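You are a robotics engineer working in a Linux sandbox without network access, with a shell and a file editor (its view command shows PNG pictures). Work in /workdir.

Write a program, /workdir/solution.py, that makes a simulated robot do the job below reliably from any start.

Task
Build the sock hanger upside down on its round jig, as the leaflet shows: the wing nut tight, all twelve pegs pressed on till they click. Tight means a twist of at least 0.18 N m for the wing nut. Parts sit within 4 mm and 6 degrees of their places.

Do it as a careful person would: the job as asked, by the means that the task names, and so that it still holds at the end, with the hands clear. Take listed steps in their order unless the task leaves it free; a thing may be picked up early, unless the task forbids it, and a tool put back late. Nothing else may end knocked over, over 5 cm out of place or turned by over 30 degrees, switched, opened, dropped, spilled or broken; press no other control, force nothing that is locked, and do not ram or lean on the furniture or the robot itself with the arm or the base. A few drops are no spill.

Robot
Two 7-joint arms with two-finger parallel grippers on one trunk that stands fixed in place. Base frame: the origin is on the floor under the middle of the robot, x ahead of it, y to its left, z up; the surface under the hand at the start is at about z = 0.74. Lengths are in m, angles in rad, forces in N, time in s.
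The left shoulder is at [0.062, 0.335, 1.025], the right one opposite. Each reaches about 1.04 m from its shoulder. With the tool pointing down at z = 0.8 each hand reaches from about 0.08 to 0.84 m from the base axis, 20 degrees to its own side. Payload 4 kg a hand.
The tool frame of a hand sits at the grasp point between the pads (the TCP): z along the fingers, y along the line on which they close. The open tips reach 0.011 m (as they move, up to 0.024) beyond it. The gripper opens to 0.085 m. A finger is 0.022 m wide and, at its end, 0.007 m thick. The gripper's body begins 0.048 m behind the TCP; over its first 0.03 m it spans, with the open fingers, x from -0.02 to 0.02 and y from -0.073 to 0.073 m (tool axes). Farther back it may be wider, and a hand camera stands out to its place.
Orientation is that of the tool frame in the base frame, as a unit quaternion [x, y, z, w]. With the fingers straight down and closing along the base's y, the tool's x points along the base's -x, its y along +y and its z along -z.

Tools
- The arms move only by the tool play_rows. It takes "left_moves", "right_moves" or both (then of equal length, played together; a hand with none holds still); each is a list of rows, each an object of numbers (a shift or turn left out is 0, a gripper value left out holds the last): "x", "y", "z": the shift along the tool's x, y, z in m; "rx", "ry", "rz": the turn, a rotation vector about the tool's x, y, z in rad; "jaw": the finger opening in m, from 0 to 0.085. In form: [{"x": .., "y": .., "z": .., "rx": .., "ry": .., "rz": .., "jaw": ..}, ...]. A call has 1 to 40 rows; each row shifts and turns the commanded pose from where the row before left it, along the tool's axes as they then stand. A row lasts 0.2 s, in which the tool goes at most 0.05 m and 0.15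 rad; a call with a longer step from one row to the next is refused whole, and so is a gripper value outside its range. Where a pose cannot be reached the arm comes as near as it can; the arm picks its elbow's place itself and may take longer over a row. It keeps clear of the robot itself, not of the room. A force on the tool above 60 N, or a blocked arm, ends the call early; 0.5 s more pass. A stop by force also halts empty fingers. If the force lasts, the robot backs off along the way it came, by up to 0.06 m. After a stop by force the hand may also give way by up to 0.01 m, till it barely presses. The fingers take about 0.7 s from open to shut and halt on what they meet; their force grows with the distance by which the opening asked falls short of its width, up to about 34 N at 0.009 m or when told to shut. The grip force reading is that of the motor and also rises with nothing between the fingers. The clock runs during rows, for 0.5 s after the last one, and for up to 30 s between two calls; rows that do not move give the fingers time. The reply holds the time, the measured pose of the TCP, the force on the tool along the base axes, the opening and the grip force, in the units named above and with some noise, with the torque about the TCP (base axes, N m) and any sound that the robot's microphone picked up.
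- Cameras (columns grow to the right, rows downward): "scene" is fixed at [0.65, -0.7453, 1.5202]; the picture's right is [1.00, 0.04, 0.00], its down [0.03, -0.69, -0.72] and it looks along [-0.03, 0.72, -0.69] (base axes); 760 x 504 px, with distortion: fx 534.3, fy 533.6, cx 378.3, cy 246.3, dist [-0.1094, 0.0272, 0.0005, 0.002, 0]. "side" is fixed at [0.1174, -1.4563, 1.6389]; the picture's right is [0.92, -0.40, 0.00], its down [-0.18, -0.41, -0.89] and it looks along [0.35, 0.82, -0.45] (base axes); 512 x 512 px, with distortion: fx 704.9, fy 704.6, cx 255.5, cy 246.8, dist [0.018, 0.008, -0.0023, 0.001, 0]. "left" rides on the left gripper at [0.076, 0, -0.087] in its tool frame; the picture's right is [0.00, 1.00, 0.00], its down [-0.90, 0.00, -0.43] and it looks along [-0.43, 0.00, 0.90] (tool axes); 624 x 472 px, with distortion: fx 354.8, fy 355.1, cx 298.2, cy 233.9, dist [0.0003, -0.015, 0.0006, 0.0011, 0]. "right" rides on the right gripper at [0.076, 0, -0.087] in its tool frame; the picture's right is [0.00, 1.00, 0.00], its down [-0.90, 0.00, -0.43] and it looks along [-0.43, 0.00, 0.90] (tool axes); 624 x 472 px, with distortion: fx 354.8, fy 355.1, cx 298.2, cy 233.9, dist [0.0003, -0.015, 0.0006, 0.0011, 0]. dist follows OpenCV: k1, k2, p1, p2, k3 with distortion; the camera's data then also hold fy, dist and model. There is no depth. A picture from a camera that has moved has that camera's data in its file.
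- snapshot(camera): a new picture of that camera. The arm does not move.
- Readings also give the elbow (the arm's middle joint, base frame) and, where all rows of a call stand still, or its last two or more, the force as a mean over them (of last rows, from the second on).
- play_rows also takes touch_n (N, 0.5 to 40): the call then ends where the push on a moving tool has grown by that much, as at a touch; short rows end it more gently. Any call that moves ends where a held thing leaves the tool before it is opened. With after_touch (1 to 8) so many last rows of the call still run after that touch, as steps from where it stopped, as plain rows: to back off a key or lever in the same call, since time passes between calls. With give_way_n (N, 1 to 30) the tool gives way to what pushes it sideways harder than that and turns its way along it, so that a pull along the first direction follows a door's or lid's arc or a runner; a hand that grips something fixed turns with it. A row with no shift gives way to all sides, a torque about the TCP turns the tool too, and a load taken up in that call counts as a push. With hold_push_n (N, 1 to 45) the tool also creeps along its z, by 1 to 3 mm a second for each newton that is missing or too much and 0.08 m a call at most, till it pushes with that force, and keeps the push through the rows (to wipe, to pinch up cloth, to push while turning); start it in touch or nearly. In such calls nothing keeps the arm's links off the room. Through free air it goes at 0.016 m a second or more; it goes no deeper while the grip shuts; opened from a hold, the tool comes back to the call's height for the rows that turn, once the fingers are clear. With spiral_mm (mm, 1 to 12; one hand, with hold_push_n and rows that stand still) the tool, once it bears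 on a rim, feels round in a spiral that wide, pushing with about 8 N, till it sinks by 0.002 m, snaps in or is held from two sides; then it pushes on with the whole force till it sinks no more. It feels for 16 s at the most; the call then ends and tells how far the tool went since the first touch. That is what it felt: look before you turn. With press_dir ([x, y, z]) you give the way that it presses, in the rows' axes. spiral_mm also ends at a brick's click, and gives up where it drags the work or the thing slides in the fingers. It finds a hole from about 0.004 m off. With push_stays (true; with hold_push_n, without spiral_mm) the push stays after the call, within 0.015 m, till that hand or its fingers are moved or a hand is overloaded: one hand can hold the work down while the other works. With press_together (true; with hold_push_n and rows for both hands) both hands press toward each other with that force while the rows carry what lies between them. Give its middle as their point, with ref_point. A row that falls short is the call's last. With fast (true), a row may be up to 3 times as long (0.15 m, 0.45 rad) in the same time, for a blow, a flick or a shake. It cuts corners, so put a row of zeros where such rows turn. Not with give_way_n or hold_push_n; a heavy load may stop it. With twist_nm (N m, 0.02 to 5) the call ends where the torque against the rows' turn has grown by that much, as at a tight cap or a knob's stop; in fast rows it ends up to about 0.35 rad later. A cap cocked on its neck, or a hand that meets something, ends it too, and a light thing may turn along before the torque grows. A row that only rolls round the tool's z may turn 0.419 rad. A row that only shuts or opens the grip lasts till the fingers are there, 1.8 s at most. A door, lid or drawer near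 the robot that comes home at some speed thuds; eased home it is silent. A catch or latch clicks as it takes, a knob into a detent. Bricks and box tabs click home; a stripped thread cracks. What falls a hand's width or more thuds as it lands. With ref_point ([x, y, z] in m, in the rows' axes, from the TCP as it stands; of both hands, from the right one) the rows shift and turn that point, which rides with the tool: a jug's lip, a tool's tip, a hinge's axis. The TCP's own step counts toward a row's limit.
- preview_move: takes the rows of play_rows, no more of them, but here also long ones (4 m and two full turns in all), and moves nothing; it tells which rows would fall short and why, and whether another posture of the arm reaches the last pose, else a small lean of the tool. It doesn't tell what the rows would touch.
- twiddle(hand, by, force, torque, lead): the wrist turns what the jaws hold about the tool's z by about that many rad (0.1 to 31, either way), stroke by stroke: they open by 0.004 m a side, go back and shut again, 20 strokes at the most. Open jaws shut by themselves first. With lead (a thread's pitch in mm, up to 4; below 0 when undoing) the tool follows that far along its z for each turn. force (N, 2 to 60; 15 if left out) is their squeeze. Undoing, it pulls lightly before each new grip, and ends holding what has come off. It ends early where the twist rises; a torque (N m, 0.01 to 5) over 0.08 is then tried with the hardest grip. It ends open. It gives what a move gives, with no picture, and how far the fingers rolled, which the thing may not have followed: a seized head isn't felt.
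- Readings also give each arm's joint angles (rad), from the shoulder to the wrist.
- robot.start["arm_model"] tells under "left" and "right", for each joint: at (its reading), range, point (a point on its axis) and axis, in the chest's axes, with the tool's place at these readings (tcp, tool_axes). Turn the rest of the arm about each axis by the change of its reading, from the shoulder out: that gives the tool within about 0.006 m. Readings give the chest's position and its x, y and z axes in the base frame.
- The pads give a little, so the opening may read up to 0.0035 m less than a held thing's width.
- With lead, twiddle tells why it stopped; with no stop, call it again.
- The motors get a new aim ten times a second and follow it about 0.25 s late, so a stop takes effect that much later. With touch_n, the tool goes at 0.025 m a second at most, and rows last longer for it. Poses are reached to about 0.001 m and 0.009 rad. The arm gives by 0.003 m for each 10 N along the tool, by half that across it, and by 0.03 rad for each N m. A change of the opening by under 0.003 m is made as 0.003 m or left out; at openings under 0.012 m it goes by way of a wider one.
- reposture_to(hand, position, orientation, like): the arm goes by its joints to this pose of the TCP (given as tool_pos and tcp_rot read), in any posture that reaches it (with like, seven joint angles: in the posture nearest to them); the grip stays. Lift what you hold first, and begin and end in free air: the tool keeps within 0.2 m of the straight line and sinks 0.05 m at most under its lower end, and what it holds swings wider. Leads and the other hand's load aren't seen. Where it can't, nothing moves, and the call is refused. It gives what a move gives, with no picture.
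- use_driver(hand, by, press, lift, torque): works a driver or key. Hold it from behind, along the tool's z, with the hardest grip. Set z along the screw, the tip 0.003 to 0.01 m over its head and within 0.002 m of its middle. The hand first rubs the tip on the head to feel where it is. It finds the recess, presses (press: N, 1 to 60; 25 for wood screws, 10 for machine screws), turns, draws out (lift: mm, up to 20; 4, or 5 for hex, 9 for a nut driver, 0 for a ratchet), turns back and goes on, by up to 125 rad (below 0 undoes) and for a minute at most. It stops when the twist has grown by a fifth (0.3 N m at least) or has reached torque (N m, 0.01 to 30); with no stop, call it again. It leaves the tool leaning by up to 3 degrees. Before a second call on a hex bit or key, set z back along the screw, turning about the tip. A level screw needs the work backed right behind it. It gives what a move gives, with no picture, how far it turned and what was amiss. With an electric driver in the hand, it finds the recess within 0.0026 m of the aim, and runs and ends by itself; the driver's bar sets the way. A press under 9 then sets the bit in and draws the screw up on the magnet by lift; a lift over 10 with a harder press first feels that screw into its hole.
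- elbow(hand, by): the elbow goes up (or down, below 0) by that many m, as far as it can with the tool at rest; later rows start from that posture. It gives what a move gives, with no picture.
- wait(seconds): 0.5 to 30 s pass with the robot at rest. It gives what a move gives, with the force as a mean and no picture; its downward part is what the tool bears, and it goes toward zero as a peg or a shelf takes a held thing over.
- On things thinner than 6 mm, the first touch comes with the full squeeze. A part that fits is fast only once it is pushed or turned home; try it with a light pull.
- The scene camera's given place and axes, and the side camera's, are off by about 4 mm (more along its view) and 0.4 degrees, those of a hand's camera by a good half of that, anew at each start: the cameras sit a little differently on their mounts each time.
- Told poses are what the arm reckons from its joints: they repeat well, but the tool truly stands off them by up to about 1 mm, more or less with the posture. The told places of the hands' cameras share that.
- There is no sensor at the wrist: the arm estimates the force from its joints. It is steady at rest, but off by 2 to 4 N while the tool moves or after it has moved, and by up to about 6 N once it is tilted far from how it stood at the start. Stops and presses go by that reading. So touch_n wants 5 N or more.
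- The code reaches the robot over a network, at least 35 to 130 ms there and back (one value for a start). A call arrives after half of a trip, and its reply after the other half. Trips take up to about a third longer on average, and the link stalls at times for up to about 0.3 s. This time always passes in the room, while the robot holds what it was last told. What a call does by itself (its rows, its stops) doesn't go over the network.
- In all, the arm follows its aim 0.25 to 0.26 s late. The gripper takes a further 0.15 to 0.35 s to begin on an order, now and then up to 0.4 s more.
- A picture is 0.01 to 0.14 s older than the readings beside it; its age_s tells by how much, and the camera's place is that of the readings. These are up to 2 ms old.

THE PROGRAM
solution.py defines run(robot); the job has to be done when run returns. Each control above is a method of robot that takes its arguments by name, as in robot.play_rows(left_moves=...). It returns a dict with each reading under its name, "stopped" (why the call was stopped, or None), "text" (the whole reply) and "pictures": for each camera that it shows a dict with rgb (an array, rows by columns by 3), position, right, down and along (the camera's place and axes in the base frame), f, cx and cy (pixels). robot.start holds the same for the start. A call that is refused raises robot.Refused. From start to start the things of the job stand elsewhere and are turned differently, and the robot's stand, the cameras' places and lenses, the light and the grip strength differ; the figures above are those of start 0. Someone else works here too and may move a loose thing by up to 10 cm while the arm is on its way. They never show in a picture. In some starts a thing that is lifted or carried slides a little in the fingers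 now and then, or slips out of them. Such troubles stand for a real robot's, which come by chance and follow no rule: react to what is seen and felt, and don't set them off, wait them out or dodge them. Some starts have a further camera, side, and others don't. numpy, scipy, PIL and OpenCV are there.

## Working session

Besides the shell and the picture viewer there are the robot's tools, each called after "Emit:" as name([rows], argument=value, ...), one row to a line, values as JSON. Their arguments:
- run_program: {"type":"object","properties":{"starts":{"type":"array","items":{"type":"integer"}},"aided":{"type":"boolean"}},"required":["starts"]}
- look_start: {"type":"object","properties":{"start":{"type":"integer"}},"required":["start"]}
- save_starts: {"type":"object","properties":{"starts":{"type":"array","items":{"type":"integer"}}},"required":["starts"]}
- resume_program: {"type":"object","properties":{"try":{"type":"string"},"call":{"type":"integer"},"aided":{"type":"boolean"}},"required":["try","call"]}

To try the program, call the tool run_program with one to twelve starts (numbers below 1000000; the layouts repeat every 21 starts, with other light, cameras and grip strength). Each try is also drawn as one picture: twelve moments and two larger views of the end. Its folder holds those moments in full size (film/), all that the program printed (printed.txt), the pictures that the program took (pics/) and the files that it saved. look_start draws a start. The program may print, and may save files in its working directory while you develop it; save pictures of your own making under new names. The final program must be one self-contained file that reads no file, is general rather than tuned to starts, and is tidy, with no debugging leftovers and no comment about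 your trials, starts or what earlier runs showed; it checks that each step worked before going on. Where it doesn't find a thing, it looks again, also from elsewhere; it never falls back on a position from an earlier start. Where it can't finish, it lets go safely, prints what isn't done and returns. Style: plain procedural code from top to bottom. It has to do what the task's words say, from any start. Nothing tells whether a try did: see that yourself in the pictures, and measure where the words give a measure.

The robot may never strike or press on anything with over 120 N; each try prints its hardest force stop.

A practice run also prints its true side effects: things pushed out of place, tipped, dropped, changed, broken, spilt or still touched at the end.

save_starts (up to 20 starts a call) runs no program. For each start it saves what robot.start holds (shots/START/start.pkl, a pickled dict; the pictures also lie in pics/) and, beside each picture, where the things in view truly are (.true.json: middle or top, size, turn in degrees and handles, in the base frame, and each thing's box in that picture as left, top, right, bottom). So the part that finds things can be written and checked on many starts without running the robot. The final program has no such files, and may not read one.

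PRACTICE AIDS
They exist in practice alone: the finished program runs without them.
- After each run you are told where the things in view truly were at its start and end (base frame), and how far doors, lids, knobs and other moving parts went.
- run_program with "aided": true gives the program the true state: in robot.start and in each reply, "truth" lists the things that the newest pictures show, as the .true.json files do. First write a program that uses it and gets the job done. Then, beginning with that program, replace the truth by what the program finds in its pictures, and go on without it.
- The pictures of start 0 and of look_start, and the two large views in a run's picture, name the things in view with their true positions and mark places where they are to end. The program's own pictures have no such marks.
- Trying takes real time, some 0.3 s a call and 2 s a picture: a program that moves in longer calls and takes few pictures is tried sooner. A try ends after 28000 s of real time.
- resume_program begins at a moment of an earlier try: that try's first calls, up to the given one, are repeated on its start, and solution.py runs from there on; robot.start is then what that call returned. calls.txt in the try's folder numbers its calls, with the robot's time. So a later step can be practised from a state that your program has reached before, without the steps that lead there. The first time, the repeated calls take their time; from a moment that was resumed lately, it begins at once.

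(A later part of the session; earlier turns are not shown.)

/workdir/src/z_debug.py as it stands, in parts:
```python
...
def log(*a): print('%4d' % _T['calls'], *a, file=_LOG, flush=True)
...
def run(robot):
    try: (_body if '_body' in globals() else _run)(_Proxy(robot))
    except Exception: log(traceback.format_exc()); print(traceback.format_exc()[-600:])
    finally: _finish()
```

Emit:
run_program(starts=[2,3,4,5,6,7,10,19])

```text
start 2: the program ran to its end; ended at 776 s after 456 calls; force stops 0; side effects: sd peg6 is still touched; sd arm4 is still touched; picture: runs/020_start2/film.png
truly, at the start (base frame, m): hanger arm middle [0.518, 0.228, 0.75], turned 86.0 degrees; hanger arm middle [0.573, 0.322, 0.75], turned 78.0 degrees; hanger arm middle [0.628, 0.229, 0.75], turned 94.0 degrees; hanger arm middle [0.68, 0.275, 0.75], turned 96.0 degrees; hanger arm middle [0.812, 0.186, 0.75], turned 87.0 degrees; hanger arm middle [0.754, 0.213, 0.75], turned 88.0 degrees; hub cover middle [0.838, -0.168, 0.744], turned -75.0 degrees; hanger peg middle [0.555, -0.218, 0.784], turned -90.0 degrees; hanger peg middle [0.555, -0.266, 0.784], turned -90.0 degrees; hanger peg middle [0.555, -0.314, 0.784], turned -90.0 degrees; hanger peg middle [0.555, -0.362, 0.784], turned -90.0 degrees; hanger peg middle [0.61, -0.218, 0.784], turned -90.0 degrees; hanger peg middle [0.61, -0.266, 0.784], turned -90.0 degrees; hanger peg middle [0.61, -0.314, 0.784], turned -90.0 degrees; hanger peg middle [0.61, -0.362, 0.784], turned -90.0 degrees; hanger peg middle [0.665, -0.218, 0.784], turned -90.0 degrees
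truly, at the end (base frame, m): hanger arm middle [0.755, -0.042, 0.833], turned -33.0 degrees; hanger arm middle [0.759, 0.04, 0.833], turned 27.0 degrees; hanger arm middle [0.689, 0.083, 0.833], turned 87.0 degrees; hanger arm middle [0.612, -0.035, 0.833], turned -154.0 degrees; hanger arm middle [0.616, 0.045, 0.833], turned 148.0 degrees; hanger arm middle [0.682, -0.08, 0.833], turned -93.0 degrees; hub cover middle [0.686, 0.001, 0.838], turned -111.0 degrees; hanger peg middle [0.555, -0.218, 0.784], turned -90.0 degrees; hanger peg middle [0.756, -0.043, 0.868], turned 147.0 degrees; hanger peg middle [0.76, 0.04, 0.868], turned 27.0 degrees; hanger peg middle [0.689, 0.085, 0.868], turned 88.0 degrees; hanger peg middle [0.61, -0.218, 0.784], turned -90.0 degrees; hanger peg middle [0.602, -0.04, 0.853], turned -173.0 degrees; hanger peg middle [0.615, 0.046, 0.868], turned 149.0 degrees; hanger peg middle [0.682, -0.082, 0.868], turned 86.0 degrees; hanger peg middle [0.665, -0.218, 0.784], turned -90.0 degrees
~~~~~~~~~~~~~~~~~~~~~~~~~~~~~~~~~~~~~~~~^^^^^^^^^^^^^^^
  File "solution.py", line 1183, in run
    fit_pegs(job, right, stud)
    ~~~~~~~~^^^^^^^^^^^^^^^^^^
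  File "solution.py", line 1239, in g
    try: r = f(*a, **k)
             ~^^^^^^^^^
  File "solution.py", line 1150, in fit_pegs
    if press_on(job, hand, seat, arm):
       ~~~~~~~~^^^^^^^^^^^^^^^^^^^^^^
  File "solution.py", line 1239, in g
    try: r = f(*a, **k)
             ~^^^^^^^^^
  File "solution.py", line 1139, in press_on
    raise Stuck("a peg does not click on its stud")
<run_path>.Stuck: a peg does not click on its stud

start 3: the program ran to its end; ended at 553 s after 296 calls; force stops 0; side effects: none; picture: runs/020_start3/film.png
truly, at the start (base frame, m): hanger arm middle [0.515, 0.312, 0.75], turned 90.0 degrees; hanger arm middle [0.568, 0.305, 0.75], turned 83.0 degrees; hanger arm middle [0.616, 0.309, 0.75], turned 89.0 degrees; hanger arm middle [0.67, 0.318, 0.75], turned 83.0 degrees; hanger arm middle [0.831, 0.271, 0.75], turned 105.0 degrees; hanger arm middle [0.745, 0.285, 0.75], turned 70.0 degrees; hub cover middle [0.737, -0.178, 0.744], turned -65.0 degrees; hanger peg middle [0.555, -0.218, 0.784], turned -90.0 degrees; hanger peg middle [0.555, -0.266, 0.784], turned -90.0 degrees; hanger peg middle [0.555, -0.314, 0.784], turned -90.0 degrees; hanger peg middle [0.555, -0.362, 0.784], turned -90.0 degrees; hanger peg middle [0.61, -0.218, 0.784], turned -90.0 degrees; hanger peg middle [0.61, -0.266, 0.784], turned -90.0 degrees; hanger peg middle [0.61, -0.314, 0.784], turned -90.0 degrees; hanger peg middle [0.61, -0.362, 0.784], turned -90.0 degrees; hanger peg middle [0.665, -0.218, 0.784], turned -90.0 degrees
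truly, at the end (base frame, m): hanger arm middle [0.756, -0.043, 0.833], turned -29.0 degrees; hanger arm middle [0.757, 0.037, 0.833], turned 30.0 degrees; hanger arm middle [0.685, -0.084, 0.833], turned -89.0 degrees; hanger arm middle [0.686, 0.079, 0.833], turned 90.0 degrees; hanger arm middle [0.613, 0.037, 0.833], turned 153.0 degrees; hanger arm middle [0.614, -0.044, 0.833], turned -148.0 degrees; hub cover middle [0.685, -0.003, 0.838], turned -8.0 degrees; hanger peg middle [0.555, -0.218, 0.784], turned -90.0 degrees; hanger peg middle [0.555, -0.266, 0.784], turned -90.0 degrees; hanger peg middle [0.555, -0.314, 0.784], turned -90.0 degrees; hanger peg middle [0.555, -0.362, 0.784], turned -90.0 degrees; hanger peg middle [0.61, -0.218, 0.784], turned -90.0 degrees; hanger peg middle [0.61, -0.266, 0.784], turned -90.0 degrees; hanger peg middle [0.61, -0.314, 0.784], turned -90.0 degrees; hanger peg middle [0.61, -0.362, 0.784], turned -90.0 degrees; hanger peg middle [0.665, -0.218, 0.784], turned -90.0 degrees
~~~~~~~~~~~~~^^^^^^^^^^^^^^^
  File "solution.py", line 1180, in run
    fit_nut(job, right)
    ~~~~~~~^^^^^^^^^^^^
  File "solution.py", line 1239, in g
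    try: r = f(*a, **k)
             ~^^^^^^^^^
  File "solution.py", line 1100, in fit_nut
    fetch(job, hand, NUT, [seats])
    ~~~~~^^^^^^^^^^^^^^^^^^^^^^^^^
  File "solution.py", line 1239, in g
    try: r = f(*a, **k)
             ~^^^^^^^^^
  File "solution.py", line 958, in fetch
    raise Stuck(f"no further {part['name']} was found where it can be picked up")
<run_path>.Stuck: no further wing nut was found where it can be picked up

start 4: the program ran to its end; ended at 689 s after 386 calls; force stops 0; side effects: sd peg2 is still touched; picture: runs/020_start4/film.png
truly, at the start (base frame, m): hanger arm middle [0.539, 0.296, 0.75], turned 90.0 degrees; hanger arm middle [0.589, 0.294, 0.75], turned 85.0 degrees; hanger arm middle [0.636, 0.302, 0.75], turned 85.0 degrees; hanger arm middle [0.687, 0.317, 0.75], turned 89.0 degrees; hanger arm middle [0.73, 0.326, 0.75], turned 85.0 degrees; hanger arm middle [0.811, 0.302, 0.75], turned 72.0 degrees; hub cover middle [0.82, -0.169, 0.744], turned -90.0 degrees; hanger peg middle [0.555, -0.218, 0.784], turned -90.0 degrees; hanger peg middle [0.555, -0.266, 0.784], turned -90.0 degrees; hanger peg middle [0.555, -0.314, 0.784], turned -90.0 degrees; hanger peg middle [0.555, -0.362, 0.784], turned -90.0 degrees; hanger peg middle [0.61, -0.218, 0.784], turned -90.0 degrees; hanger peg middle [0.61, -0.266, 0.784], turned -90.0 degrees; hanger peg middle [0.61, -0.314, 0.784], turned -90.0 degrees; hanger peg middle [0.61, -0.362, 0.784], turned -90.0 degrees; hanger peg middle [0.665, -0.218, 0.784], turned -90.0 degrees
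truly, at the end (base frame, m): hanger arm middle [0.688, 0.069, 0.838], turned 89.0 degrees; hanger arm middle [0.759, -0.05, 0.837], turned -27.0 degrees; hanger arm middle [0.756, 0.03, 0.837], turned 32.0 degrees; hanger arm middle [0.687, -0.094, 0.838], turned -89.0 degrees; hanger arm middle [0.616, -0.056, 0.839], turned -148.0 degrees; hanger arm middle [0.615, 0.027, 0.84], turned 152.0 degrees; hub cover middle [0.687, -0.012, 0.844], turned -121.0 degrees; hanger peg middle [0.555, -0.218, 0.784], turned -90.0 degrees; hanger peg middle [0.757, -0.042, 0.872], turned 149.0 degrees; hanger peg middle [0.758, 0.031, 0.873], turned 32.0 degrees; hanger peg middle [0.688, 0.071, 0.874], turned 90.0 degrees; hanger peg middle [0.61, -0.218, 0.784], turned -90.0 degrees; hanger peg middle [0.61, -0.266, 0.784], turned -90.0 degrees; hanger peg middle [0.61, -0.314, 0.784], turned -90.0 degrees; hanger peg middle [0.61, -0.362, 0.784], turned -90.0 degrees; hanger peg middle [0.665, -0.218, 0.784], turned -90.0 degrees
~~~~~~~~~~~~~~~~~~~~~~~~~~~~~~~~~~~~~~~~^^^^^^^^^^^^^^^
  File "solution.py", line 1183, in run
    fit_pegs(job, right, stud)
    ~~~~~~~~^^^^^^^^^^^^^^^^^^
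  File "solution.py", line 1239, in g
    try: r = f(*a, **k)
             ~^^^^^^^^^
  File "solution.py", line 1150, in fit_pegs
    if press_on(job, hand, seat, arm):
       ~~~~~~~~^^^^^^^^^^^^^^^^^^^^^^
  File "solution.py", line 1239, in g
    try: r = f(*a, **k)
             ~^^^^^^^^^
  File "solution.py", line 1139, in press_on
    raise Stuck("a peg does not click on its stud")
<run_path>.Stuck: a peg does not click on its stud

start 5: the program ran to its end; ended at 540 s after 302 calls; force stops 0; side effects: none; picture: runs/020_start5/film.png
truly, at the start (base frame, m): hanger arm middle [0.526, 0.302, 0.75], turned 80.0 degrees; hanger arm middle [0.59, 0.331, 0.75], turned 93.0 degrees; hanger arm middle [0.637, 0.245, 0.75], turned 86.0 degrees; hanger arm middle [0.684, 0.295, 0.75], turned 93.0 degrees; hanger arm middle [0.743, 0.271, 0.75], turned 89.0 degrees; hanger arm middle [0.841, 0.308, 0.75], turned 90.0 degrees; hub cover middle [0.763, -0.203, 0.744], turned -103.0 degrees; hanger peg middle [0.555, -0.218, 0.784], turned -90.0 degrees; hanger peg middle [0.555, -0.266, 0.784], turned -90.0 degrees; hanger peg middle [0.555, -0.314, 0.784], turned -90.0 degrees; hanger peg middle [0.555, -0.362, 0.784], turned -90.0 degrees; hanger peg middle [0.61, -0.218, 0.784], turned -90.0 degrees; hanger peg middle [0.61, -0.266, 0.784], turned -90.0 degrees; hanger peg middle [0.61, -0.314, 0.784], turned -90.0 degrees; hanger peg middle [0.61, -0.362, 0.784], turned -90.0 degrees; hanger peg middle [0.665, -0.218, 0.784], turned -90.0 degrees
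truly, at the end (base frame, m): hanger arm middle [0.755, -0.043, 0.833], turned -30.0 degrees; hanger arm middle [0.757, 0.039, 0.833], turned 30.0 degrees; hanger arm middle [0.688, 0.082, 0.833], turned 89.0 degrees; hanger arm middle [0.615, 0.043, 0.833], turned 149.0 degrees; hanger arm middle [0.614, -0.041, 0.833], turned -149.0 degrees; hanger arm middle [0.685, -0.082, 0.833], turned -88.0 degrees; hub cover middle [0.686, -0.001, 0.838], turned -21.0 degrees; hanger peg middle [0.555, -0.218, 0.784], turned -90.0 degrees; hanger peg middle [0.555, -0.266, 0.784], turned -90.0 degrees; hanger peg middle [0.555, -0.314, 0.784], turned -90.0 degrees; hanger peg middle [0.555, -0.362, 0.784], turned -90.0 degrees; hanger peg middle [0.61, -0.218, 0.784], turned -90.0 degrees; hanger peg middle [0.61, -0.266, 0.784], turned -90.0 degrees; hanger peg middle [0.61, -0.314, 0.784], turned -90.0 degrees; hanger peg middle [0.61, -0.362, 0.784], turned -90.0 degrees; hanger peg middle [0.665, -0.218, 0.784], turned -90.0 degrees
~~~~~~~~~~~~~^^^^^^^^^^^^^^^
  File "solution.py", line 1180, in run
    fit_nut(job, right)
    ~~~~~~~^^^^^^^^^^^^
  File "solution.py", line 1239, in g
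    try: r = f(*a, **k)
             ~^^^^^^^^^
  File "solution.py", line 1100, in fit_nut
    fetch(job, hand, NUT, [seats])
    ~~~~~^^^^^^^^^^^^^^^^^^^^^^^^^
  File "solution.py", line 1239, in g
    try: r = f(*a, **k)
             ~^^^^^^^^^
  File "solution.py", line 958, in fetch
    raise Stuck(f"no further {part['name']} was found where it can be picked up")
<run_path>.Stuck: no further wing nut was found where it can be picked up

start 6: the program ran to its end; ended at 714 s after 407 calls; force stops 0; side effects: sd peg7 is still touched; picture: runs/020_start6/film.png
truly, at the start (base frame, m): hanger arm middle [0.54, 0.313, 0.75], turned 89.0 degrees; hanger arm middle [0.584, 0.286, 0.75], turned 91.0 degrees; hanger arm middle [0.627, 0.301, 0.75], turned 86.0 degrees; hanger arm middle [0.684, 0.302, 0.75], turned 94.0 degrees; hanger arm middle [0.825, 0.249, 0.75], turned 97.0 degrees; hanger arm middle [0.744, 0.207, 0.75], turned 91.0 degrees; hub cover middle [0.782, -0.238, 0.744], turned -96.0 degrees; hanger peg middle [0.555, -0.218, 0.784], turned -90.0 degrees; hanger peg middle [0.555, -0.266, 0.784], turned -90.0 degrees; hanger peg middle [0.555, -0.314, 0.784], turned -90.0 degrees; hanger peg middle [0.555, -0.362, 0.784], turned -90.0 degrees; hanger peg middle [0.61, -0.218, 0.784], turned -90.0 degrees; hanger peg middle [0.61, -0.266, 0.784], turned -90.0 degrees; hanger peg middle [0.61, -0.314, 0.784], turned -90.0 degrees; hanger peg middle [0.61, -0.362, 0.784], turned -90.0 degrees; hanger peg middle [0.665, -0.218, 0.784], turned -90.0 degrees
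truly, at the end (base frame, m): hanger arm middle [0.755, -0.043, 0.833], turned -32.0 degrees; hanger arm middle [0.759, 0.037, 0.833], turned 26.0 degrees; hanger arm middle [0.681, -0.08, 0.833], turned -94.0 degrees; hanger arm middle [0.69, 0.083, 0.833], turned 86.0 degrees; hanger arm middle [0.618, 0.046, 0.833], turned 145.0 degrees; hanger arm middle [0.613, -0.036, 0.833], turned -153.0 degrees; hub cover middle [0.686, 0.001, 0.838], turned -42.0 degrees; hanger peg middle [0.616, 0.047, 0.868], turned 145.0 degrees; hanger peg middle [0.756, -0.044, 0.868], turned 147.0 degrees; hanger peg middle [0.76, 0.038, 0.868], turned 26.0 degrees; hanger peg middle [0.69, 0.085, 0.868], turned 87.0 degrees; hanger peg middle [0.61, -0.218, 0.784], turned -90.0 degrees; hanger peg middle [0.61, -0.266, 0.784], turned -90.0 degrees; hanger peg middle [0.68, -0.092, 0.877], turned 86.0 degrees; hanger peg middle [0.61, -0.362, 0.784], turned -90.0 degrees; hanger peg middle [0.665, -0.218, 0.784], turned -90.0 degrees
~~~~~~~~~~~~~~~~~~~~~~~~~~~~~~~~~~~~~~~~^^^^^^^^^^^^^^^
  File "solution.py", line 1183, in run
    fit_pegs(job, right, stud)
    ~~~~~~~~^^^^^^^^^^^^^^^^^^
  File "solution.py", line 1239, in g
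    try: r = f(*a, **k)
             ~^^^^^^^^^
  File "solution.py", line 1150, in fit_pegs
    if press_on(job, hand, seat, arm):
       ~~~~~~~~^^^^^^^^^^^^^^^^^^^^^^
  File "solution.py", line 1239, in g
    try: r = f(*a, **k)
             ~^^^^^^^^^
  File "solution.py", line 1139, in press_on
    raise Stuck("a peg does not click on its stud")
<run_path>.Stuck: a peg does not click on its stud

start 7: the program ran to its end; ended at 717 s after 419 calls; force stops 0; side effects: sd peg5 is still touched; sd arm4 is still touched; picture: runs/020_start7/film.png
truly, at the start (base frame, m): hanger arm middle [0.518, 0.2, 0.75], turned 96.0 degrees; hanger arm middle [0.587, 0.227, 0.75], turned 90.0 degrees; hanger arm middle [0.633, 0.304, 0.75], turned 98.0 degrees; hanger arm middle [0.69, 0.199, 0.75], turned 87.0 degrees; hanger arm middle [0.732, 0.205, 0.75], turned 93.0 degrees; hanger arm middle [0.843, 0.28, 0.75], turned 96.0 degrees; hub cover middle [0.75, -0.22, 0.744], turned -110.0 degrees; hanger peg middle [0.555, -0.218, 0.784], turned -90.0 degrees; hanger peg middle [0.555, -0.266, 0.784], turned -90.0 degrees; hanger peg middle [0.555, -0.314, 0.784], turned -90.0 degrees; hanger peg middle [0.555, -0.362, 0.784], turned -90.0 degrees; hanger peg middle [0.61, -0.218, 0.784], turned -90.0 degrees; hanger peg middle [0.61, -0.266, 0.784], turned -90.0 degrees; hanger peg middle [0.61, -0.314, 0.784], turned -90.0 degrees; hanger peg middle [0.61, -0.362, 0.784], turned -90.0 degrees; hanger peg middle [0.665, -0.218, 0.784], turned -90.0 degrees
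truly, at the end (base frame, m): hanger arm middle [0.754, -0.043, 0.833], turned -30.0 degrees; hanger arm middle [0.684, 0.081, 0.833], turned 90.0 degrees; hanger arm middle [0.756, 0.039, 0.833], turned 29.0 degrees; hanger arm middle [0.613, -0.042, 0.833], turned -150.0 degrees; hanger arm middle [0.613, 0.04, 0.833], turned 151.0 degrees; hanger arm middle [0.684, -0.083, 0.833], turned -89.0 degrees; hub cover middle [0.683, 0.0, 0.838], turned -22.0 degrees; hanger peg middle [0.756, -0.044, 0.868], turned 149.0 degrees; hanger peg middle [0.555, -0.266, 0.784], turned -90.0 degrees; hanger peg middle [0.758, 0.04, 0.868], turned 29.0 degrees; hanger peg middle [0.684, 0.083, 0.868], turned 90.0 degrees; hanger peg middle [0.617, -0.039, 0.853], turned 34.0 degrees; hanger peg middle [0.61, -0.266, 0.784], turned -90.0 degrees; hanger peg middle [0.612, 0.041, 0.868], turned -29.0 degrees; hanger peg middle [0.684, -0.085, 0.868], turned 91.0 degrees; hanger peg middle [0.665, -0.218, 0.784], turned -90.0 degrees
~~~~~~~~~~~~~~~~~~~~~~~~~~~~~~~~~~~~~~~~^^^^^^^^^^^^^^^
  File "solution.py", line 1183, in run
    fit_pegs(job, right, stud)
    ~~~~~~~~^^^^^^^^^^^^^^^^^^
  File "solution.py", line 1239, in g
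    try: r = f(*a, **k)
             ~^^^^^^^^^
  File "solution.py", line 1150, in fit_pegs
    if press_on(job, hand, seat, arm):
       ~~~~~~~~^^^^^^^^^^^^^^^^^^^^^^
  File "solution.py", line 1239, in g
    try: r = f(*a, **k)
             ~^^^^^^^^^
  File "solution.py", line 1139, in press_on
    raise Stuck("a peg does not click on its stud")
<run_path>.Stuck: a peg does not click on its stud

start 10: the program ran to its end; ended at 121 s after 63 calls; force stops 0; side effects: sd arm3 is still touched; picture: runs/020_start10/film.png
truly, at the start (base frame, m): hanger arm middle [0.512, 0.281, 0.75], turned 97.0 degrees; hanger arm middle [0.584, 0.262, 0.75], turned 81.0 degrees; hanger arm middle [0.637, 0.308, 0.75], turned 94.0 degrees; hanger arm middle [0.685, 0.314, 0.75], turned 87.0 degrees; hanger arm middle [0.811, 0.203, 0.75], turned 88.0 degrees; hanger arm middle [0.752, 0.328, 0.75], turned 92.0 degrees; hub cover middle [0.846, -0.107, 0.744], turned -73.0 degrees; hanger peg middle [0.555, -0.218, 0.784], turned -90.0 degrees; hanger peg middle [0.555, -0.266, 0.784], turned -90.0 degrees; hanger peg middle [0.555, -0.314, 0.784], turned -90.0 degrees; hanger peg middle [0.555, -0.362, 0.784], turned -90.0 degrees; hanger peg middle [0.61, -0.218, 0.784], turned -90.0 degrees; hanger peg middle [0.61, -0.266, 0.784], turned -90.0 degrees; hanger peg middle [0.61, -0.314, 0.784], turned -90.0 degrees; hanger peg middle [0.61, -0.362, 0.784], turned -90.0 degrees; hanger peg middle [0.665, -0.218, 0.784], turned -90.0 degrees
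truly, at the end (base frame, m): hanger arm middle [0.754, -0.003, 0.833], turned -49.0 degrees; hanger arm middle [0.51, 0.209, 0.75], turned 94.0 degrees; hanger arm middle [0.758, -0.043, 0.844], turned -30.0 degrees; hanger arm middle [0.685, 0.314, 0.75], turned 87.0 degrees; hanger arm middle [0.752, 0.328, 0.75], turned 92.0 degrees; hub cover middle [0.846, -0.107, 0.744], turned -73.0 degrees; hanger peg middle [0.555, -0.218, 0.784], turned -90.0 degrees; hanger peg middle [0.555, -0.266, 0.784], turned -90.0 degrees; hanger peg middle [0.555, -0.314, 0.784], turned -90.0 degrees; hanger peg middle [0.555, -0.362, 0.784], turned -90.0 degrees; hanger peg middle [0.61, -0.218, 0.784], turned -90.0 degrees; hanger peg middle [0.61, -0.266, 0.784], turned -90.0 degrees; hanger peg middle [0.61, -0.314, 0.784], turned -90.0 degrees; hanger peg middle [0.61, -0.362, 0.784], turned -90.0 degrees; hanger peg middle [0.665, -0.218, 0.784], turned -90.0 degrees; hanger peg middle [0.665, -0.266, 0.784], turned -90.0 degrees
Proxy(robot))
         ~~~~~~~~~~~~~~~~~~~~~~~~~~~~~~~~~~~~~~~~~^^^^^^^^^^^^^^^
  File "solution.py", line 1176, in run
    fit_arms(job, left)
    ~~~~~~~~^^^^^^^^^^^
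  File "solution.py", line 1239, in g
    try: r = f(*a, **k)
             ~^^^^^^^^^
  File "solution.py", line 1039, in fit_arms
    if lower_into(job, hand, seats[0], ARM_HEIGHT + 4 * MM):
       ~~~~~~~~~~^^^^^^^^^^^^^^^^^^^^^^^^^^^^^^^^^^^^^^^^^^
  File "solution.py", line 1030, in lower_into
    raise Stuck(f"the {hand['load']['part']['name']} does not go into its seat")
<run_path>.Stuck: the arm does not go into its seat

start 19: the program ran to its end; ended at 848 s after 470 calls; force stops 0; side effects: sd peg12 is still touched; picture: runs/020_start19/film.png
truly, at the start (base frame, m): hanger arm middle [0.528, 0.202, 0.75], turned 102.0 degrees; hanger arm middle [0.585, 0.319, 0.75], turned 92.0 degrees; hanger arm middle [0.64, 0.288, 0.75], turned 89.0 degrees; hanger arm middle [0.689, 0.24, 0.75], turned 90.0 degrees; hanger arm middle [0.832, 0.277, 0.75], turned 109.0 degrees; hanger arm middle [0.728, 0.305, 0.75], turned 82.0 degrees; hub cover middle [0.838, -0.097, 0.744], turned -70.0 degrees; hanger peg middle [0.555, -0.218, 0.784], turned -90.0 degrees; hanger peg middle [0.555, -0.266, 0.784], turned -90.0 degrees; hanger peg middle [0.555, -0.314, 0.784], turned -90.0 degrees; hanger peg middle [0.555, -0.362, 0.784], turned -90.0 degrees; hanger peg middle [0.61, -0.218, 0.784], turned -90.0 degrees; hanger peg middle [0.61, -0.266, 0.784], turned -90.0 degrees; hanger peg middle [0.61, -0.314, 0.784], turned -90.0 degrees; hanger peg middle [0.61, -0.362, 0.784], turned -90.0 degrees; hanger peg middle [0.665, -0.218, 0.784], turned -90.0 degrees
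truly, at the end (base frame, m): hanger arm middle [0.682, 0.065, 0.84], turned 94.0 degrees; hanger arm middle [0.761, -0.052, 0.835], turned -24.0 degrees; hanger arm middle [0.756, 0.028, 0.837], turned 33.0 degrees; hanger arm middle [0.617, -0.059, 0.842], turned -148.0 degrees; hanger arm middle [0.614, 0.02, 0.843], turned 154.0 degrees; hanger arm middle [0.691, -0.099, 0.838], turned -86.0 degrees; hub cover middle [0.686, -0.017, 0.845], turned -11.0 degrees; hanger peg middle [0.683, 0.066, 0.876], turned -84.0 degrees; hanger peg middle [0.555, -0.266, 0.784], turned -90.0 degrees; hanger peg middle [0.759, 0.029, 0.872], turned 33.0 degrees; hanger peg middle [0.765, -0.054, 0.871], turned -25.0 degrees; hanger peg middle [0.618, -0.06, 0.878], turned -148.0 degrees; hanger peg middle [0.61, -0.266, 0.784], turned -90.0 degrees; hanger peg middle [0.693, -0.101, 0.874], turned 94.0 degrees; hanger peg middle [0.613, 0.02, 0.878], turned -25.0 degrees; hanger peg middle [0.665, -0.218, 0.784], turned -90.0 degrees
~~~~~~~~~~~~~~~~~~~~~~~~~~~~~~~~~~~~~~~~^^^^^^^^^^^^^^^
  File "solution.py", line 1183, in run
    fit_pegs(job, right, stud)
    ~~~~~~~~^^^^^^^^^^^^^^^^^^
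  File "solution.py", line 1239, in g
    try: r = f(*a, **k)
             ~^^^^^^^^^
  File "solution.py", line 1150, in fit_pegs
    if press_on(job, hand, seat, arm):
       ~~~~~~~~^^^^^^^^^^^^^^^^^^^^^^
  File "solution.py", line 1239, in g
    try: r = f(*a, **k)
             ~^^^^^^^^^
  File "solution.py", line 1139, in press_on
    raise Stuck("a peg does not click on its stud")
<run_path>.Stuck: a peg does not click on its stud
```

```bash
cd /workdir && sed -i 's/print(traceback.format_exc()\[-600:\])/print(traceback.format_exc().splitlines()[-1][:100])/' src/z_debug.py && cat > lg.py <<'E'
# lg.py run from to [-f]: compact log
import sys,glob,re
f=glob.glob(f'/workdir/runs/{sys.argv[1]}/log.txt')[0]; a,b=int(sys.argv[2]),int(sys.argv[3])
for l in open(f):
    m=re.match(r'\s*(\d+) ',l)
    if not m or not a<=int(m.group(1))<=b: continue
    if '-f' in sys.argv and 'fit#' in l: continue
    l=re.sub(r' j7 \S+ t \S+ W\d+','',l); l=re.sub(r"[\[\]{}',]",'',l); l=re.sub(r' +',' ',l).strip()
    l=l.replace('play ','').replace('touch_n: ','T').replace('share ','s').replace('wing nut','nut').replace('-0. ','0 ').replace('. ',' ')
    if ' fit#' in l and '-d' not in sys.argv: l=re.sub(r' d .* s',' s',l)
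    if '-m' not in sys.argv: l=re.sub(r' Mz \S+','',l)
    print(l[:230])
E
for s in 2 3 4 5 6 7 10 19; do echo "== $s: $(grep -o ' W[0-9]*' runs/020_start$s/log.txt | tail -1) $(grep -c 'survey' runs/020_start$s/log.txt) surveys"; grep -n "left the\|thud\|heard" runs/020_start$s/log.txt | grep -v "heard: snap'\]" | sed 's/\[.*j7//' | cut -c1-200; done; python lg.py 020_start10 16 50
```

```text
== 2:  W1110 2 surveys
== 3:  W655 9 surveys
== 4:  W875 4 surveys
23:  23     play l 9  1.056 t 58.0 W47  stopped in row 9 (left hand): the held thing left the tool; the commanded pose is now the measured one ['heard: thud']
123:  84     play l 11  1.306 t 158.2 W143  stopped in row 5 (left hand): the held thing left the tool; the commanded pose is now the measured one ['heard: thud']
== 5:  W705 9 surveys
112:  75     play l 30  0.853 t 136.4 W124  stopped in row 5 (left hand): the held thing left the tool; the commanded pose is now the measured one ['heard: thud']
== 6:  W1013 2 surveys
== 7:  W1067 3 surveys
== 10:  W112 1 surveys
25:  24     play l 37  -2.686 t 65.4 W51  stopped in row 33 (left hand): the held thing left the tool; the commanded pose is now the measured one 
== 19:  W1183 4 surveys
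16 loose (a 576 201 81 0.99) (a 684 253 88 0.95) (a 644 246 94 0.94) (a 520 220 97 0.83) (a 812 141 88 0.99) (a 756 267 92 0.95)
16 > fetch left arm
16 > close_on left arm
17 l 19 515.5 252 815.8 96.9 14.7 0 F 2.0 -1.6 2.4 w 31.6
18 fit#0 v7 arm 520.3 219.9 740.5 96.8 0 0 s0.54
19 l 3 514.8 256.3 802.1 96.9 14.7 0 F 2.3 -2.0 0.9 w 31.6
20 l 3 515.3 265.4 772.1 97 15.2 -0.2 F 1.3 -2.4 -0.9 w 31.6 T14
21 l 3 514.4 265.1 768.1 96.5 15 0.3 F 2.6 -2.8 0.6 w 31.6
22 l 1 515.2 264.9 768.4 96.5 15 0.3 F 2.7 -2.3 0.5 w 12.7
23 l 9 514.5 265.5 894.1 96.5 15 0.3 F 2.7 -2.3 -0.8 w 12.7
23 > line_up left hub
24 l 37 731.9 -17.4 898 -42.4 13.3 4.1 F 0.6 -2.1 0.7 w 0.0 stopped in row 33 (left hand): the held thing left the tool; the commanded pose is now the measured one
24 > let_go left
25 l 1 731.8 -17.5 897.9 -42.5 13.3 4.2 F 0.6 -2.0 0.6 w 31.9
26 l 3 724.9 -14.3 926.9 -42.5 13.4 4.2 F 1.1 -3.7 -1.4 w 31.9
26 > fetch left arm
26 > close_on left arm
27 l 38 581.2 234 816.6 80.5 14.9 0 F 1.6 -2.9 1.7 w 31.9
28 fit#1 v8 arm 576 201.3 740.6 80.6 0 0 s0.00
28 > close_on left arm
29 l 9 640.7 279.3 816.6 94.1 14.9 0.2 F 0.9 -2.1 -0.3 w 31.9
30 fit#2 v9 arm 642.3 246.8 740.5 93.9 0.1 0 s0.51
31 l 3 638.9 283.3 801.8 93.7 14.9 0.1 F 1.7 -1.7 1.5 w 31.9
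32 l 3 639.1 292 772.1 93.7 15 0 F 1.5 -3.2 1.0 w 31.9 T14
33 l 3 639.5 293 767.9 94.2 14.9 0 F 1.5 -3.0 1.2 w 31.9
34 l 1 639.5 293 768 94.2 14.9 0 F 1.6 -3.0 1.3 w 13.3
35 l 9 638.5 291.8 893.7 93.8 14.7 -0.4 F 2.7 0.3 -0.2 w 12.7
35 > line_up left hub
36 l 37 744.9 -34 891.9 -30.1 14.5 0.3 F 1.4 -0.9 1.9 w 12.7
37 fit#3 v10 arm held 705.8 -11.1 865.8 -30.1 1.6 0.4 s0.81
37 fit#4 v10 arm held 705.8 -11.1 865.6 -30.1 1.4 0.4 s0.81
37 fit#5 v10 hub 685.6 -0.2 822.5 30 -0.1 0.3 s0.84
38 l 5 742.3 -32.8 865 -29.5 15.7 0.1 F 1.0 -0.5 -0.1 w 12.7
39 fit#6 v11 arm held 703.4 -10.5 837.8 -29.6 0.5 0.2 s0.87
39 fit#7 v11 arm held 703.3 -10.5 837.9 -29.6 0.5 0.2 s0.87
39 fit#8 v11 hub 685.8 0 822.4 30 -0.1 0.3 s0.79
40 l 4 743.3 -33.2 864.8 -30.1 16.1 0.2 F -0.3 -0.7 0.1 w 12.7
41 l 3 744.6 -33.5 860.8 -30.1 16.7 0.2 F 0.7 -0.9 1.6 w 12.7 T14 stopped in row 3 (left hand): the force on the tool changed by as much as was asked; the commanded pose now lies on the rows line as far along as the tool got
42 fit#9 v12 arm held 706.5 -11 832.9 -30.1 -0.8 0.3 s0.80
42 fit#10 v12 arm held 706.4 -10.9 833.1 -30.1 -0.8 0.3 s0.82
42 fit#11 v12 hub 686.9 -0.3 822.5 30 -0.1 0.3 s0.77
42 > line_up left hub
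43 l 5 744.2 -33.1 893.2 -29.8 15.8 -0.1 F -0.2 -1.6 0.5 w 12.7
44 fit#12 v13 arm held 705.5 -10.8 866 -30 0.1 0.2 s0.80
44 fit#13 v13 arm held 705.4 -10.8 866 -30 0.1 0.2 s0.79
44 fit#14 v13 hub 686.7 -0.4 822.6 30 -0.1 0.3 s0.85
45 l 5 743.7 -33.8 865 -29.8 15.8 -0.1 F 0.0 -1.8 0.4 w 12.7
46 fit#15 v14 arm held 704.9 -11.7 837.6 -30 0.1 0.2 s0.86
46 fit#16 v14 arm held 704.9 -11.7 837.6 -30 0.1 0.2 s0.86
46 fit#17 v14 hub 686.6 -0.6 822.3 30 -0.1 0.3 s0.81
47 l 4 744.1 -33 864.6 -29.8 15.8 -0.1 F 0.0 -1.6 0.2 w 12.7
48 l 3 745.1 -34.4 861.3 -29.9 16.2 0 F -1.3 -1.8 1.5 w 12.7 T14 stopped in row 3 (left hand): the force on the tool changed by as much as was asked; the commanded pose now lies on the rows line as far along as the tool got
49 fit#18 v15 arm held 706.7 -12 833.4 -30 -0.5 0.2 s0.86
49 fit#19 v15 arm held 706.6 -11.9 833.5 -30 -0.4 0.2 s0.85
49 fit#20 v15 hub 686.9 -0.5 822.4 30 0 0.3 s0.77
49 > line_up left hub
50 l 5 744.7 -33 893.9 -29.9 15.5 -0.3 F -0.1 0.1 -1.4 w 12.7
```

```bash
cd /workdir && for s in 3 5; do grep -n "fit_nut\|fetch right wing" runs/020_start$s/log.txt | head -3; done; python lg.py 020_start3 170 272 | sed 's/(p [^)]*) *//g' | grep -v "nut [0-9].* s0.[0-4]" | tail -75
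```

```text
248: 160 > fit_nut right
249: 160 > fetch right wing nut
404: 272 > fetch right wing nut
255: 164 > fit_nut right
256: 164 > fetch right wing nut
410: 278 > fetch right wing nut
209 r 3 683.8 -2.3 875 -61.1 -0.3 0.1 F 0.6 1.5 -1.4 w 55.6
210 r 1 684.5 -1.8 874.9 -61.1 -0.4 0 F 0.1 2.7 -1.6 w 18.0
211 r 9 684.9 -2.7 874.7 117.8 0.2 -0.4 F 0.9 2.9 -0.5 w 18.0 twist_nm: 0.35
212 r 1 684.3 -2.6 874.9 117.3 0.2 -0.4 F -1.4 1.1 0.8 w 55.6
213 fit#119 v58 nut 684.9 -3.2 847.7 117.9 0.1 0.2 s0.82
213 fit#121 v58 nut 685 -3.3 847.9 118.1 0.1 0.1 s0.81
214 r 9 684.5 -3 874.8 -62 -0.2 0.1 F 0.4 3.0 -1.8 w 55.6
215 r 3 684.3 -2.8 873.8 -62.1 -0.1 0.2 F 1.1 2.6 -1.6 w 55.6
216 r 1 684.7 -2.4 874 -62 -0.2 0.3 F 3.0 3.9 -1.3 w 18.0
217 r 9 684.7 -1.9 873.7 117.9 0 -0.3 F 0.3 0.0 -1.0 w 18.0 twist_nm: 0.35
218 r 1 684.3 -2.5 874.2 117.9 0.1 -0.2 F 0.1 0.6 -1.7 w 55.6
219 fit#122 v59 nut 685.4 -3.4 847.5 118.3 0.1 0.1 s0.75
219 fit#124 v59 nut 685.4 -3.3 847.4 118.4 0.1 0.1 s0.77
220 r 9 684.5 -2.3 873.9 -61.8 -0.2 0.1 F -2.0 -0.5 -1.9 w 55.6
221 r 3 684.8 -2.8 874.1 -61.8 0.3 0 F -2.6 -0.8 -1.8 w 55.6
222 r 1 685.3 -2.4 874 -61.8 0.4 0.1 F -1.5 0.0 -1.2 w 18.0
223 r 9 684.7 -1.5 873.4 117.8 -0.1 -0.1 F 0.9 3.8 -0.9 w 18.0 twist_nm: 0.35
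224 r 1 684.9 -2.9 873.9 118 -0.3 0 F 0.7 1.2 0.1 w 55.6
225 fit#125 v60 nut 685.4 -3.4 847.1 117.7 0.1 0.1 s0.75
225 fit#127 v60 nut 685.4 -3.4 847.1 117.8 0.1 0.1 s0.75
226 r 9 685 -2.9 873.9 -62.3 0.3 0 F -1.5 2.2 -0.6 w 55.6
227 r 3 685 -2.8 874 -62.3 0.3 0 F -1.5 2.2 -0.6 w 55.6
228 r 1 685 -3 874.6 -62.3 0.1 0.2 F 1.3 1.6 1.6 w 18.0
229 r 9 684.7 -1.2 874 117.3 0.2 -0.1 F -1.0 3.6 -1.0 w 18.0 twist_nm: 0.35
230 r 1 684.7 -2.6 873.4 117.3 0.2 0 F -1.5 0.1 -2.4 w 55.6
231 fit#128 v61 nut 685.5 -3.6 846.8 118.5 0.1 0.1 s0.71
231 fit#130 v61 nut 685.5 -3.7 846.8 118.6 0.1 0.1 s0.70
232 r 9 684.8 -3.1 873.4 -61.3 0.3 0 F -1.3 0.7 0.4 w 55.6
233 r 3 684.9 -3.4 873.6 -61.3 -0.3 0.1 F -1.7 0.6 0.7 w 55.6
234 r 1 685.3 -3 873.7 -61.3 -0.3 0.2 F -0.6 2.0 0.7 w 18.0
235 r 9 684.9 -1.6 873.3 117.3 0.3 0 F 0.8 4.8 0.2 w 18.0 twist_nm: 0.35
236 r 1 684.6 -3 873.3 117.8 0.3 0 F -1.0 2.0 0.4 w 55.6
237 fit#131 v62 nut 685.3 -3.7 845.8 117.4 0.1 0.1 s0.64
237 fit#133 v62 nut 685.3 -3.7 845.9 117.5 0.1 0.1 s0.66
238 r 9 684.6 -3.2 873.5 -62.7 -0.4 -0.2 F -1.2 1.8 -1.4 w 55.6
239 r 3 684.7 -3.1 871.9 -62.7 0.2 0.1 F -1.1 1.0 -1.2 w 55.6
240 r 1 685 -2.8 872.2 -62.7 0.1 0.2 F 0.3 2.1 -1.1 w 18.0
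241 r 9 684.8 -1.5 871.6 117.7 0 -0.2 F -2.1 5.2 -1.0 w 18.0 twist_nm: 0.35
242 r 1 685 -2.8 872.5 117.6 0.1 -0.2 F -1.6 1.3 -1.0 w 55.6
243 fit#134 v63 nut 685.6 -3.6 845.4 118.8 0.1 0.1 s0.73
243 fit#136 v63 nut 685.6 -3.6 845.4 118.8 0.1 0.1 s0.72
244 r 9 685.1 -2.9 872.3 -61 0.1 0.2 F -0.1 -0.1 -1.1 w 55.6
245 r 3 684.5 -3.5 871.3 -61.5 0.1 -0.1 F -1.2 0.6 -0.6 w 55.6
246 r 1 685 -3 871.6 -61.5 -0.1 0.1 F 0.5 2.1 -0.1 w 18.0
247 r 9 685.1 -1.7 871 117.4 0.3 -0.2 F -1.1 3.7 -2.3 w 18.0 twist_nm: 0.35
248 r 1 684.6 -2.9 871.1 117.3 -0.2 -0.1 F -0.8 0.8 -2.0 w 55.6
249 fit#137 v64 nut 685.5 -3.7 844.6 118.2 0 0.1 s0.74
249 fit#139 v64 nut 685.5 -3.7 844.6 118.4 0 0.1 s0.69
250 r 9 684.9 -2.8 871.3 -61.8 0 0 F -1.7 0.6 1.0 w 55.6
251 r 3 684.9 -2.8 871.6 -61.8 0 0 F -1.8 0.6 0.9 w 55.6
252 r 1 685.1 -2.5 871.6 -61.8 0 0.2 F -0.8 1.5 1.1 w 18.0
253 r 9 684.9 -1.7 871.3 117.6 0.4 -0.3 F -1.5 3.4 -1.1 w 18.0 twist_nm: 0.35
254 r 1 684.9 -3 871 117.9 0.2 0.1 F -2.2 0.1 -0.5 w 55.6
255 fit#140 v65 nut 685.8 -3.7 844.1 117.3 0 0.1 s0.65
255 fit#141 v65 nut 685.8 -3.7 844.1 117.3 0 0.1 s0.66
255 fit#142 v65 nut 685.8 -3.7 844 117.4 0 0.1 s0.65
256 r 9 685 -2.8 871 -62.5 -0.1 -0.1 F -1.6 2.2 -1.1 w 55.6
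257 r 3 685 -2.9 871 -62.7 -0.1 -0.1 F -1.6 2.2 -1.1 w 55.6
258 r 1 685.2 -2.5 871 -62.9 -0.2 0 F -0.1 2.4 -1.4 w 18.0
259 r 9 684.8 -1.8 870.6 117.5 0 -0.2 F -0.3 4.9 -2.1 w 18.0 twist_nm: 0.35
260 r 1 684.9 -1.8 870.6 117.3 0 -0.2 F -0.8 0.9 -1.6 w 55.6
261 fit#143 v66 nut 685.1 -3.2 842.8 118.6 0.1 0.1 s0.59
261 fit#145 v66 nut 685.2 -3.3 842.9 118.8 0.1 0.1 s0.64
262 r 9 684.7 -3.4 870.2 -61.1 0.1 0.1 F -1.3 1.2 0.0 w 55.6
263 r 3 684.4 -3.4 869.3 -61.2 0.1 0.1 F -1.4 1.3 0.1 w 55.6
264 r 1 685.1 -2.6 869.3 -61.2 0.1 0.1 F 1.1 2.2 -0.4 w 18.0
265 r 9 684.6 -2.7 869.2 -116.4 0.1 -0.1 F -1.1 1.7 -1.1 w 16.8 twist_nm: 0.35 stopped in row 3 (right hand): the torque grew by the amount asked; the commanded pose is now the measured one
266 r 5 684.6 -2.8 869.2 -121.5 0.1 -0.1 F -0.5 0.6 -2.6 w 16.8
267 r 5 684.6 -2.7 869.2 -127 0.1 -0.1 F -1.4 1.6 -1.9 w 16.8
268 r 5 684.6 -2.6 869.2 -132.7 0.1 0 F -0.6 1.2 -1.5 w 16.8
269 r 5 684.6 -2.5 869.2 -138.3 0.1 0 F 0.2 0.9 -0.4 w 16.8
270 r 5 684.6 -2.5 869.2 -143.9 0 -0.1 F 0.3 1.6 -0.8 w 16.8
271 r 1 684.8 -2.9 869.4 -144.8 0 -0.1 F -0.8 1.7 -1.1 w 55.9
272 > fetch right nut
272 > survey right
```

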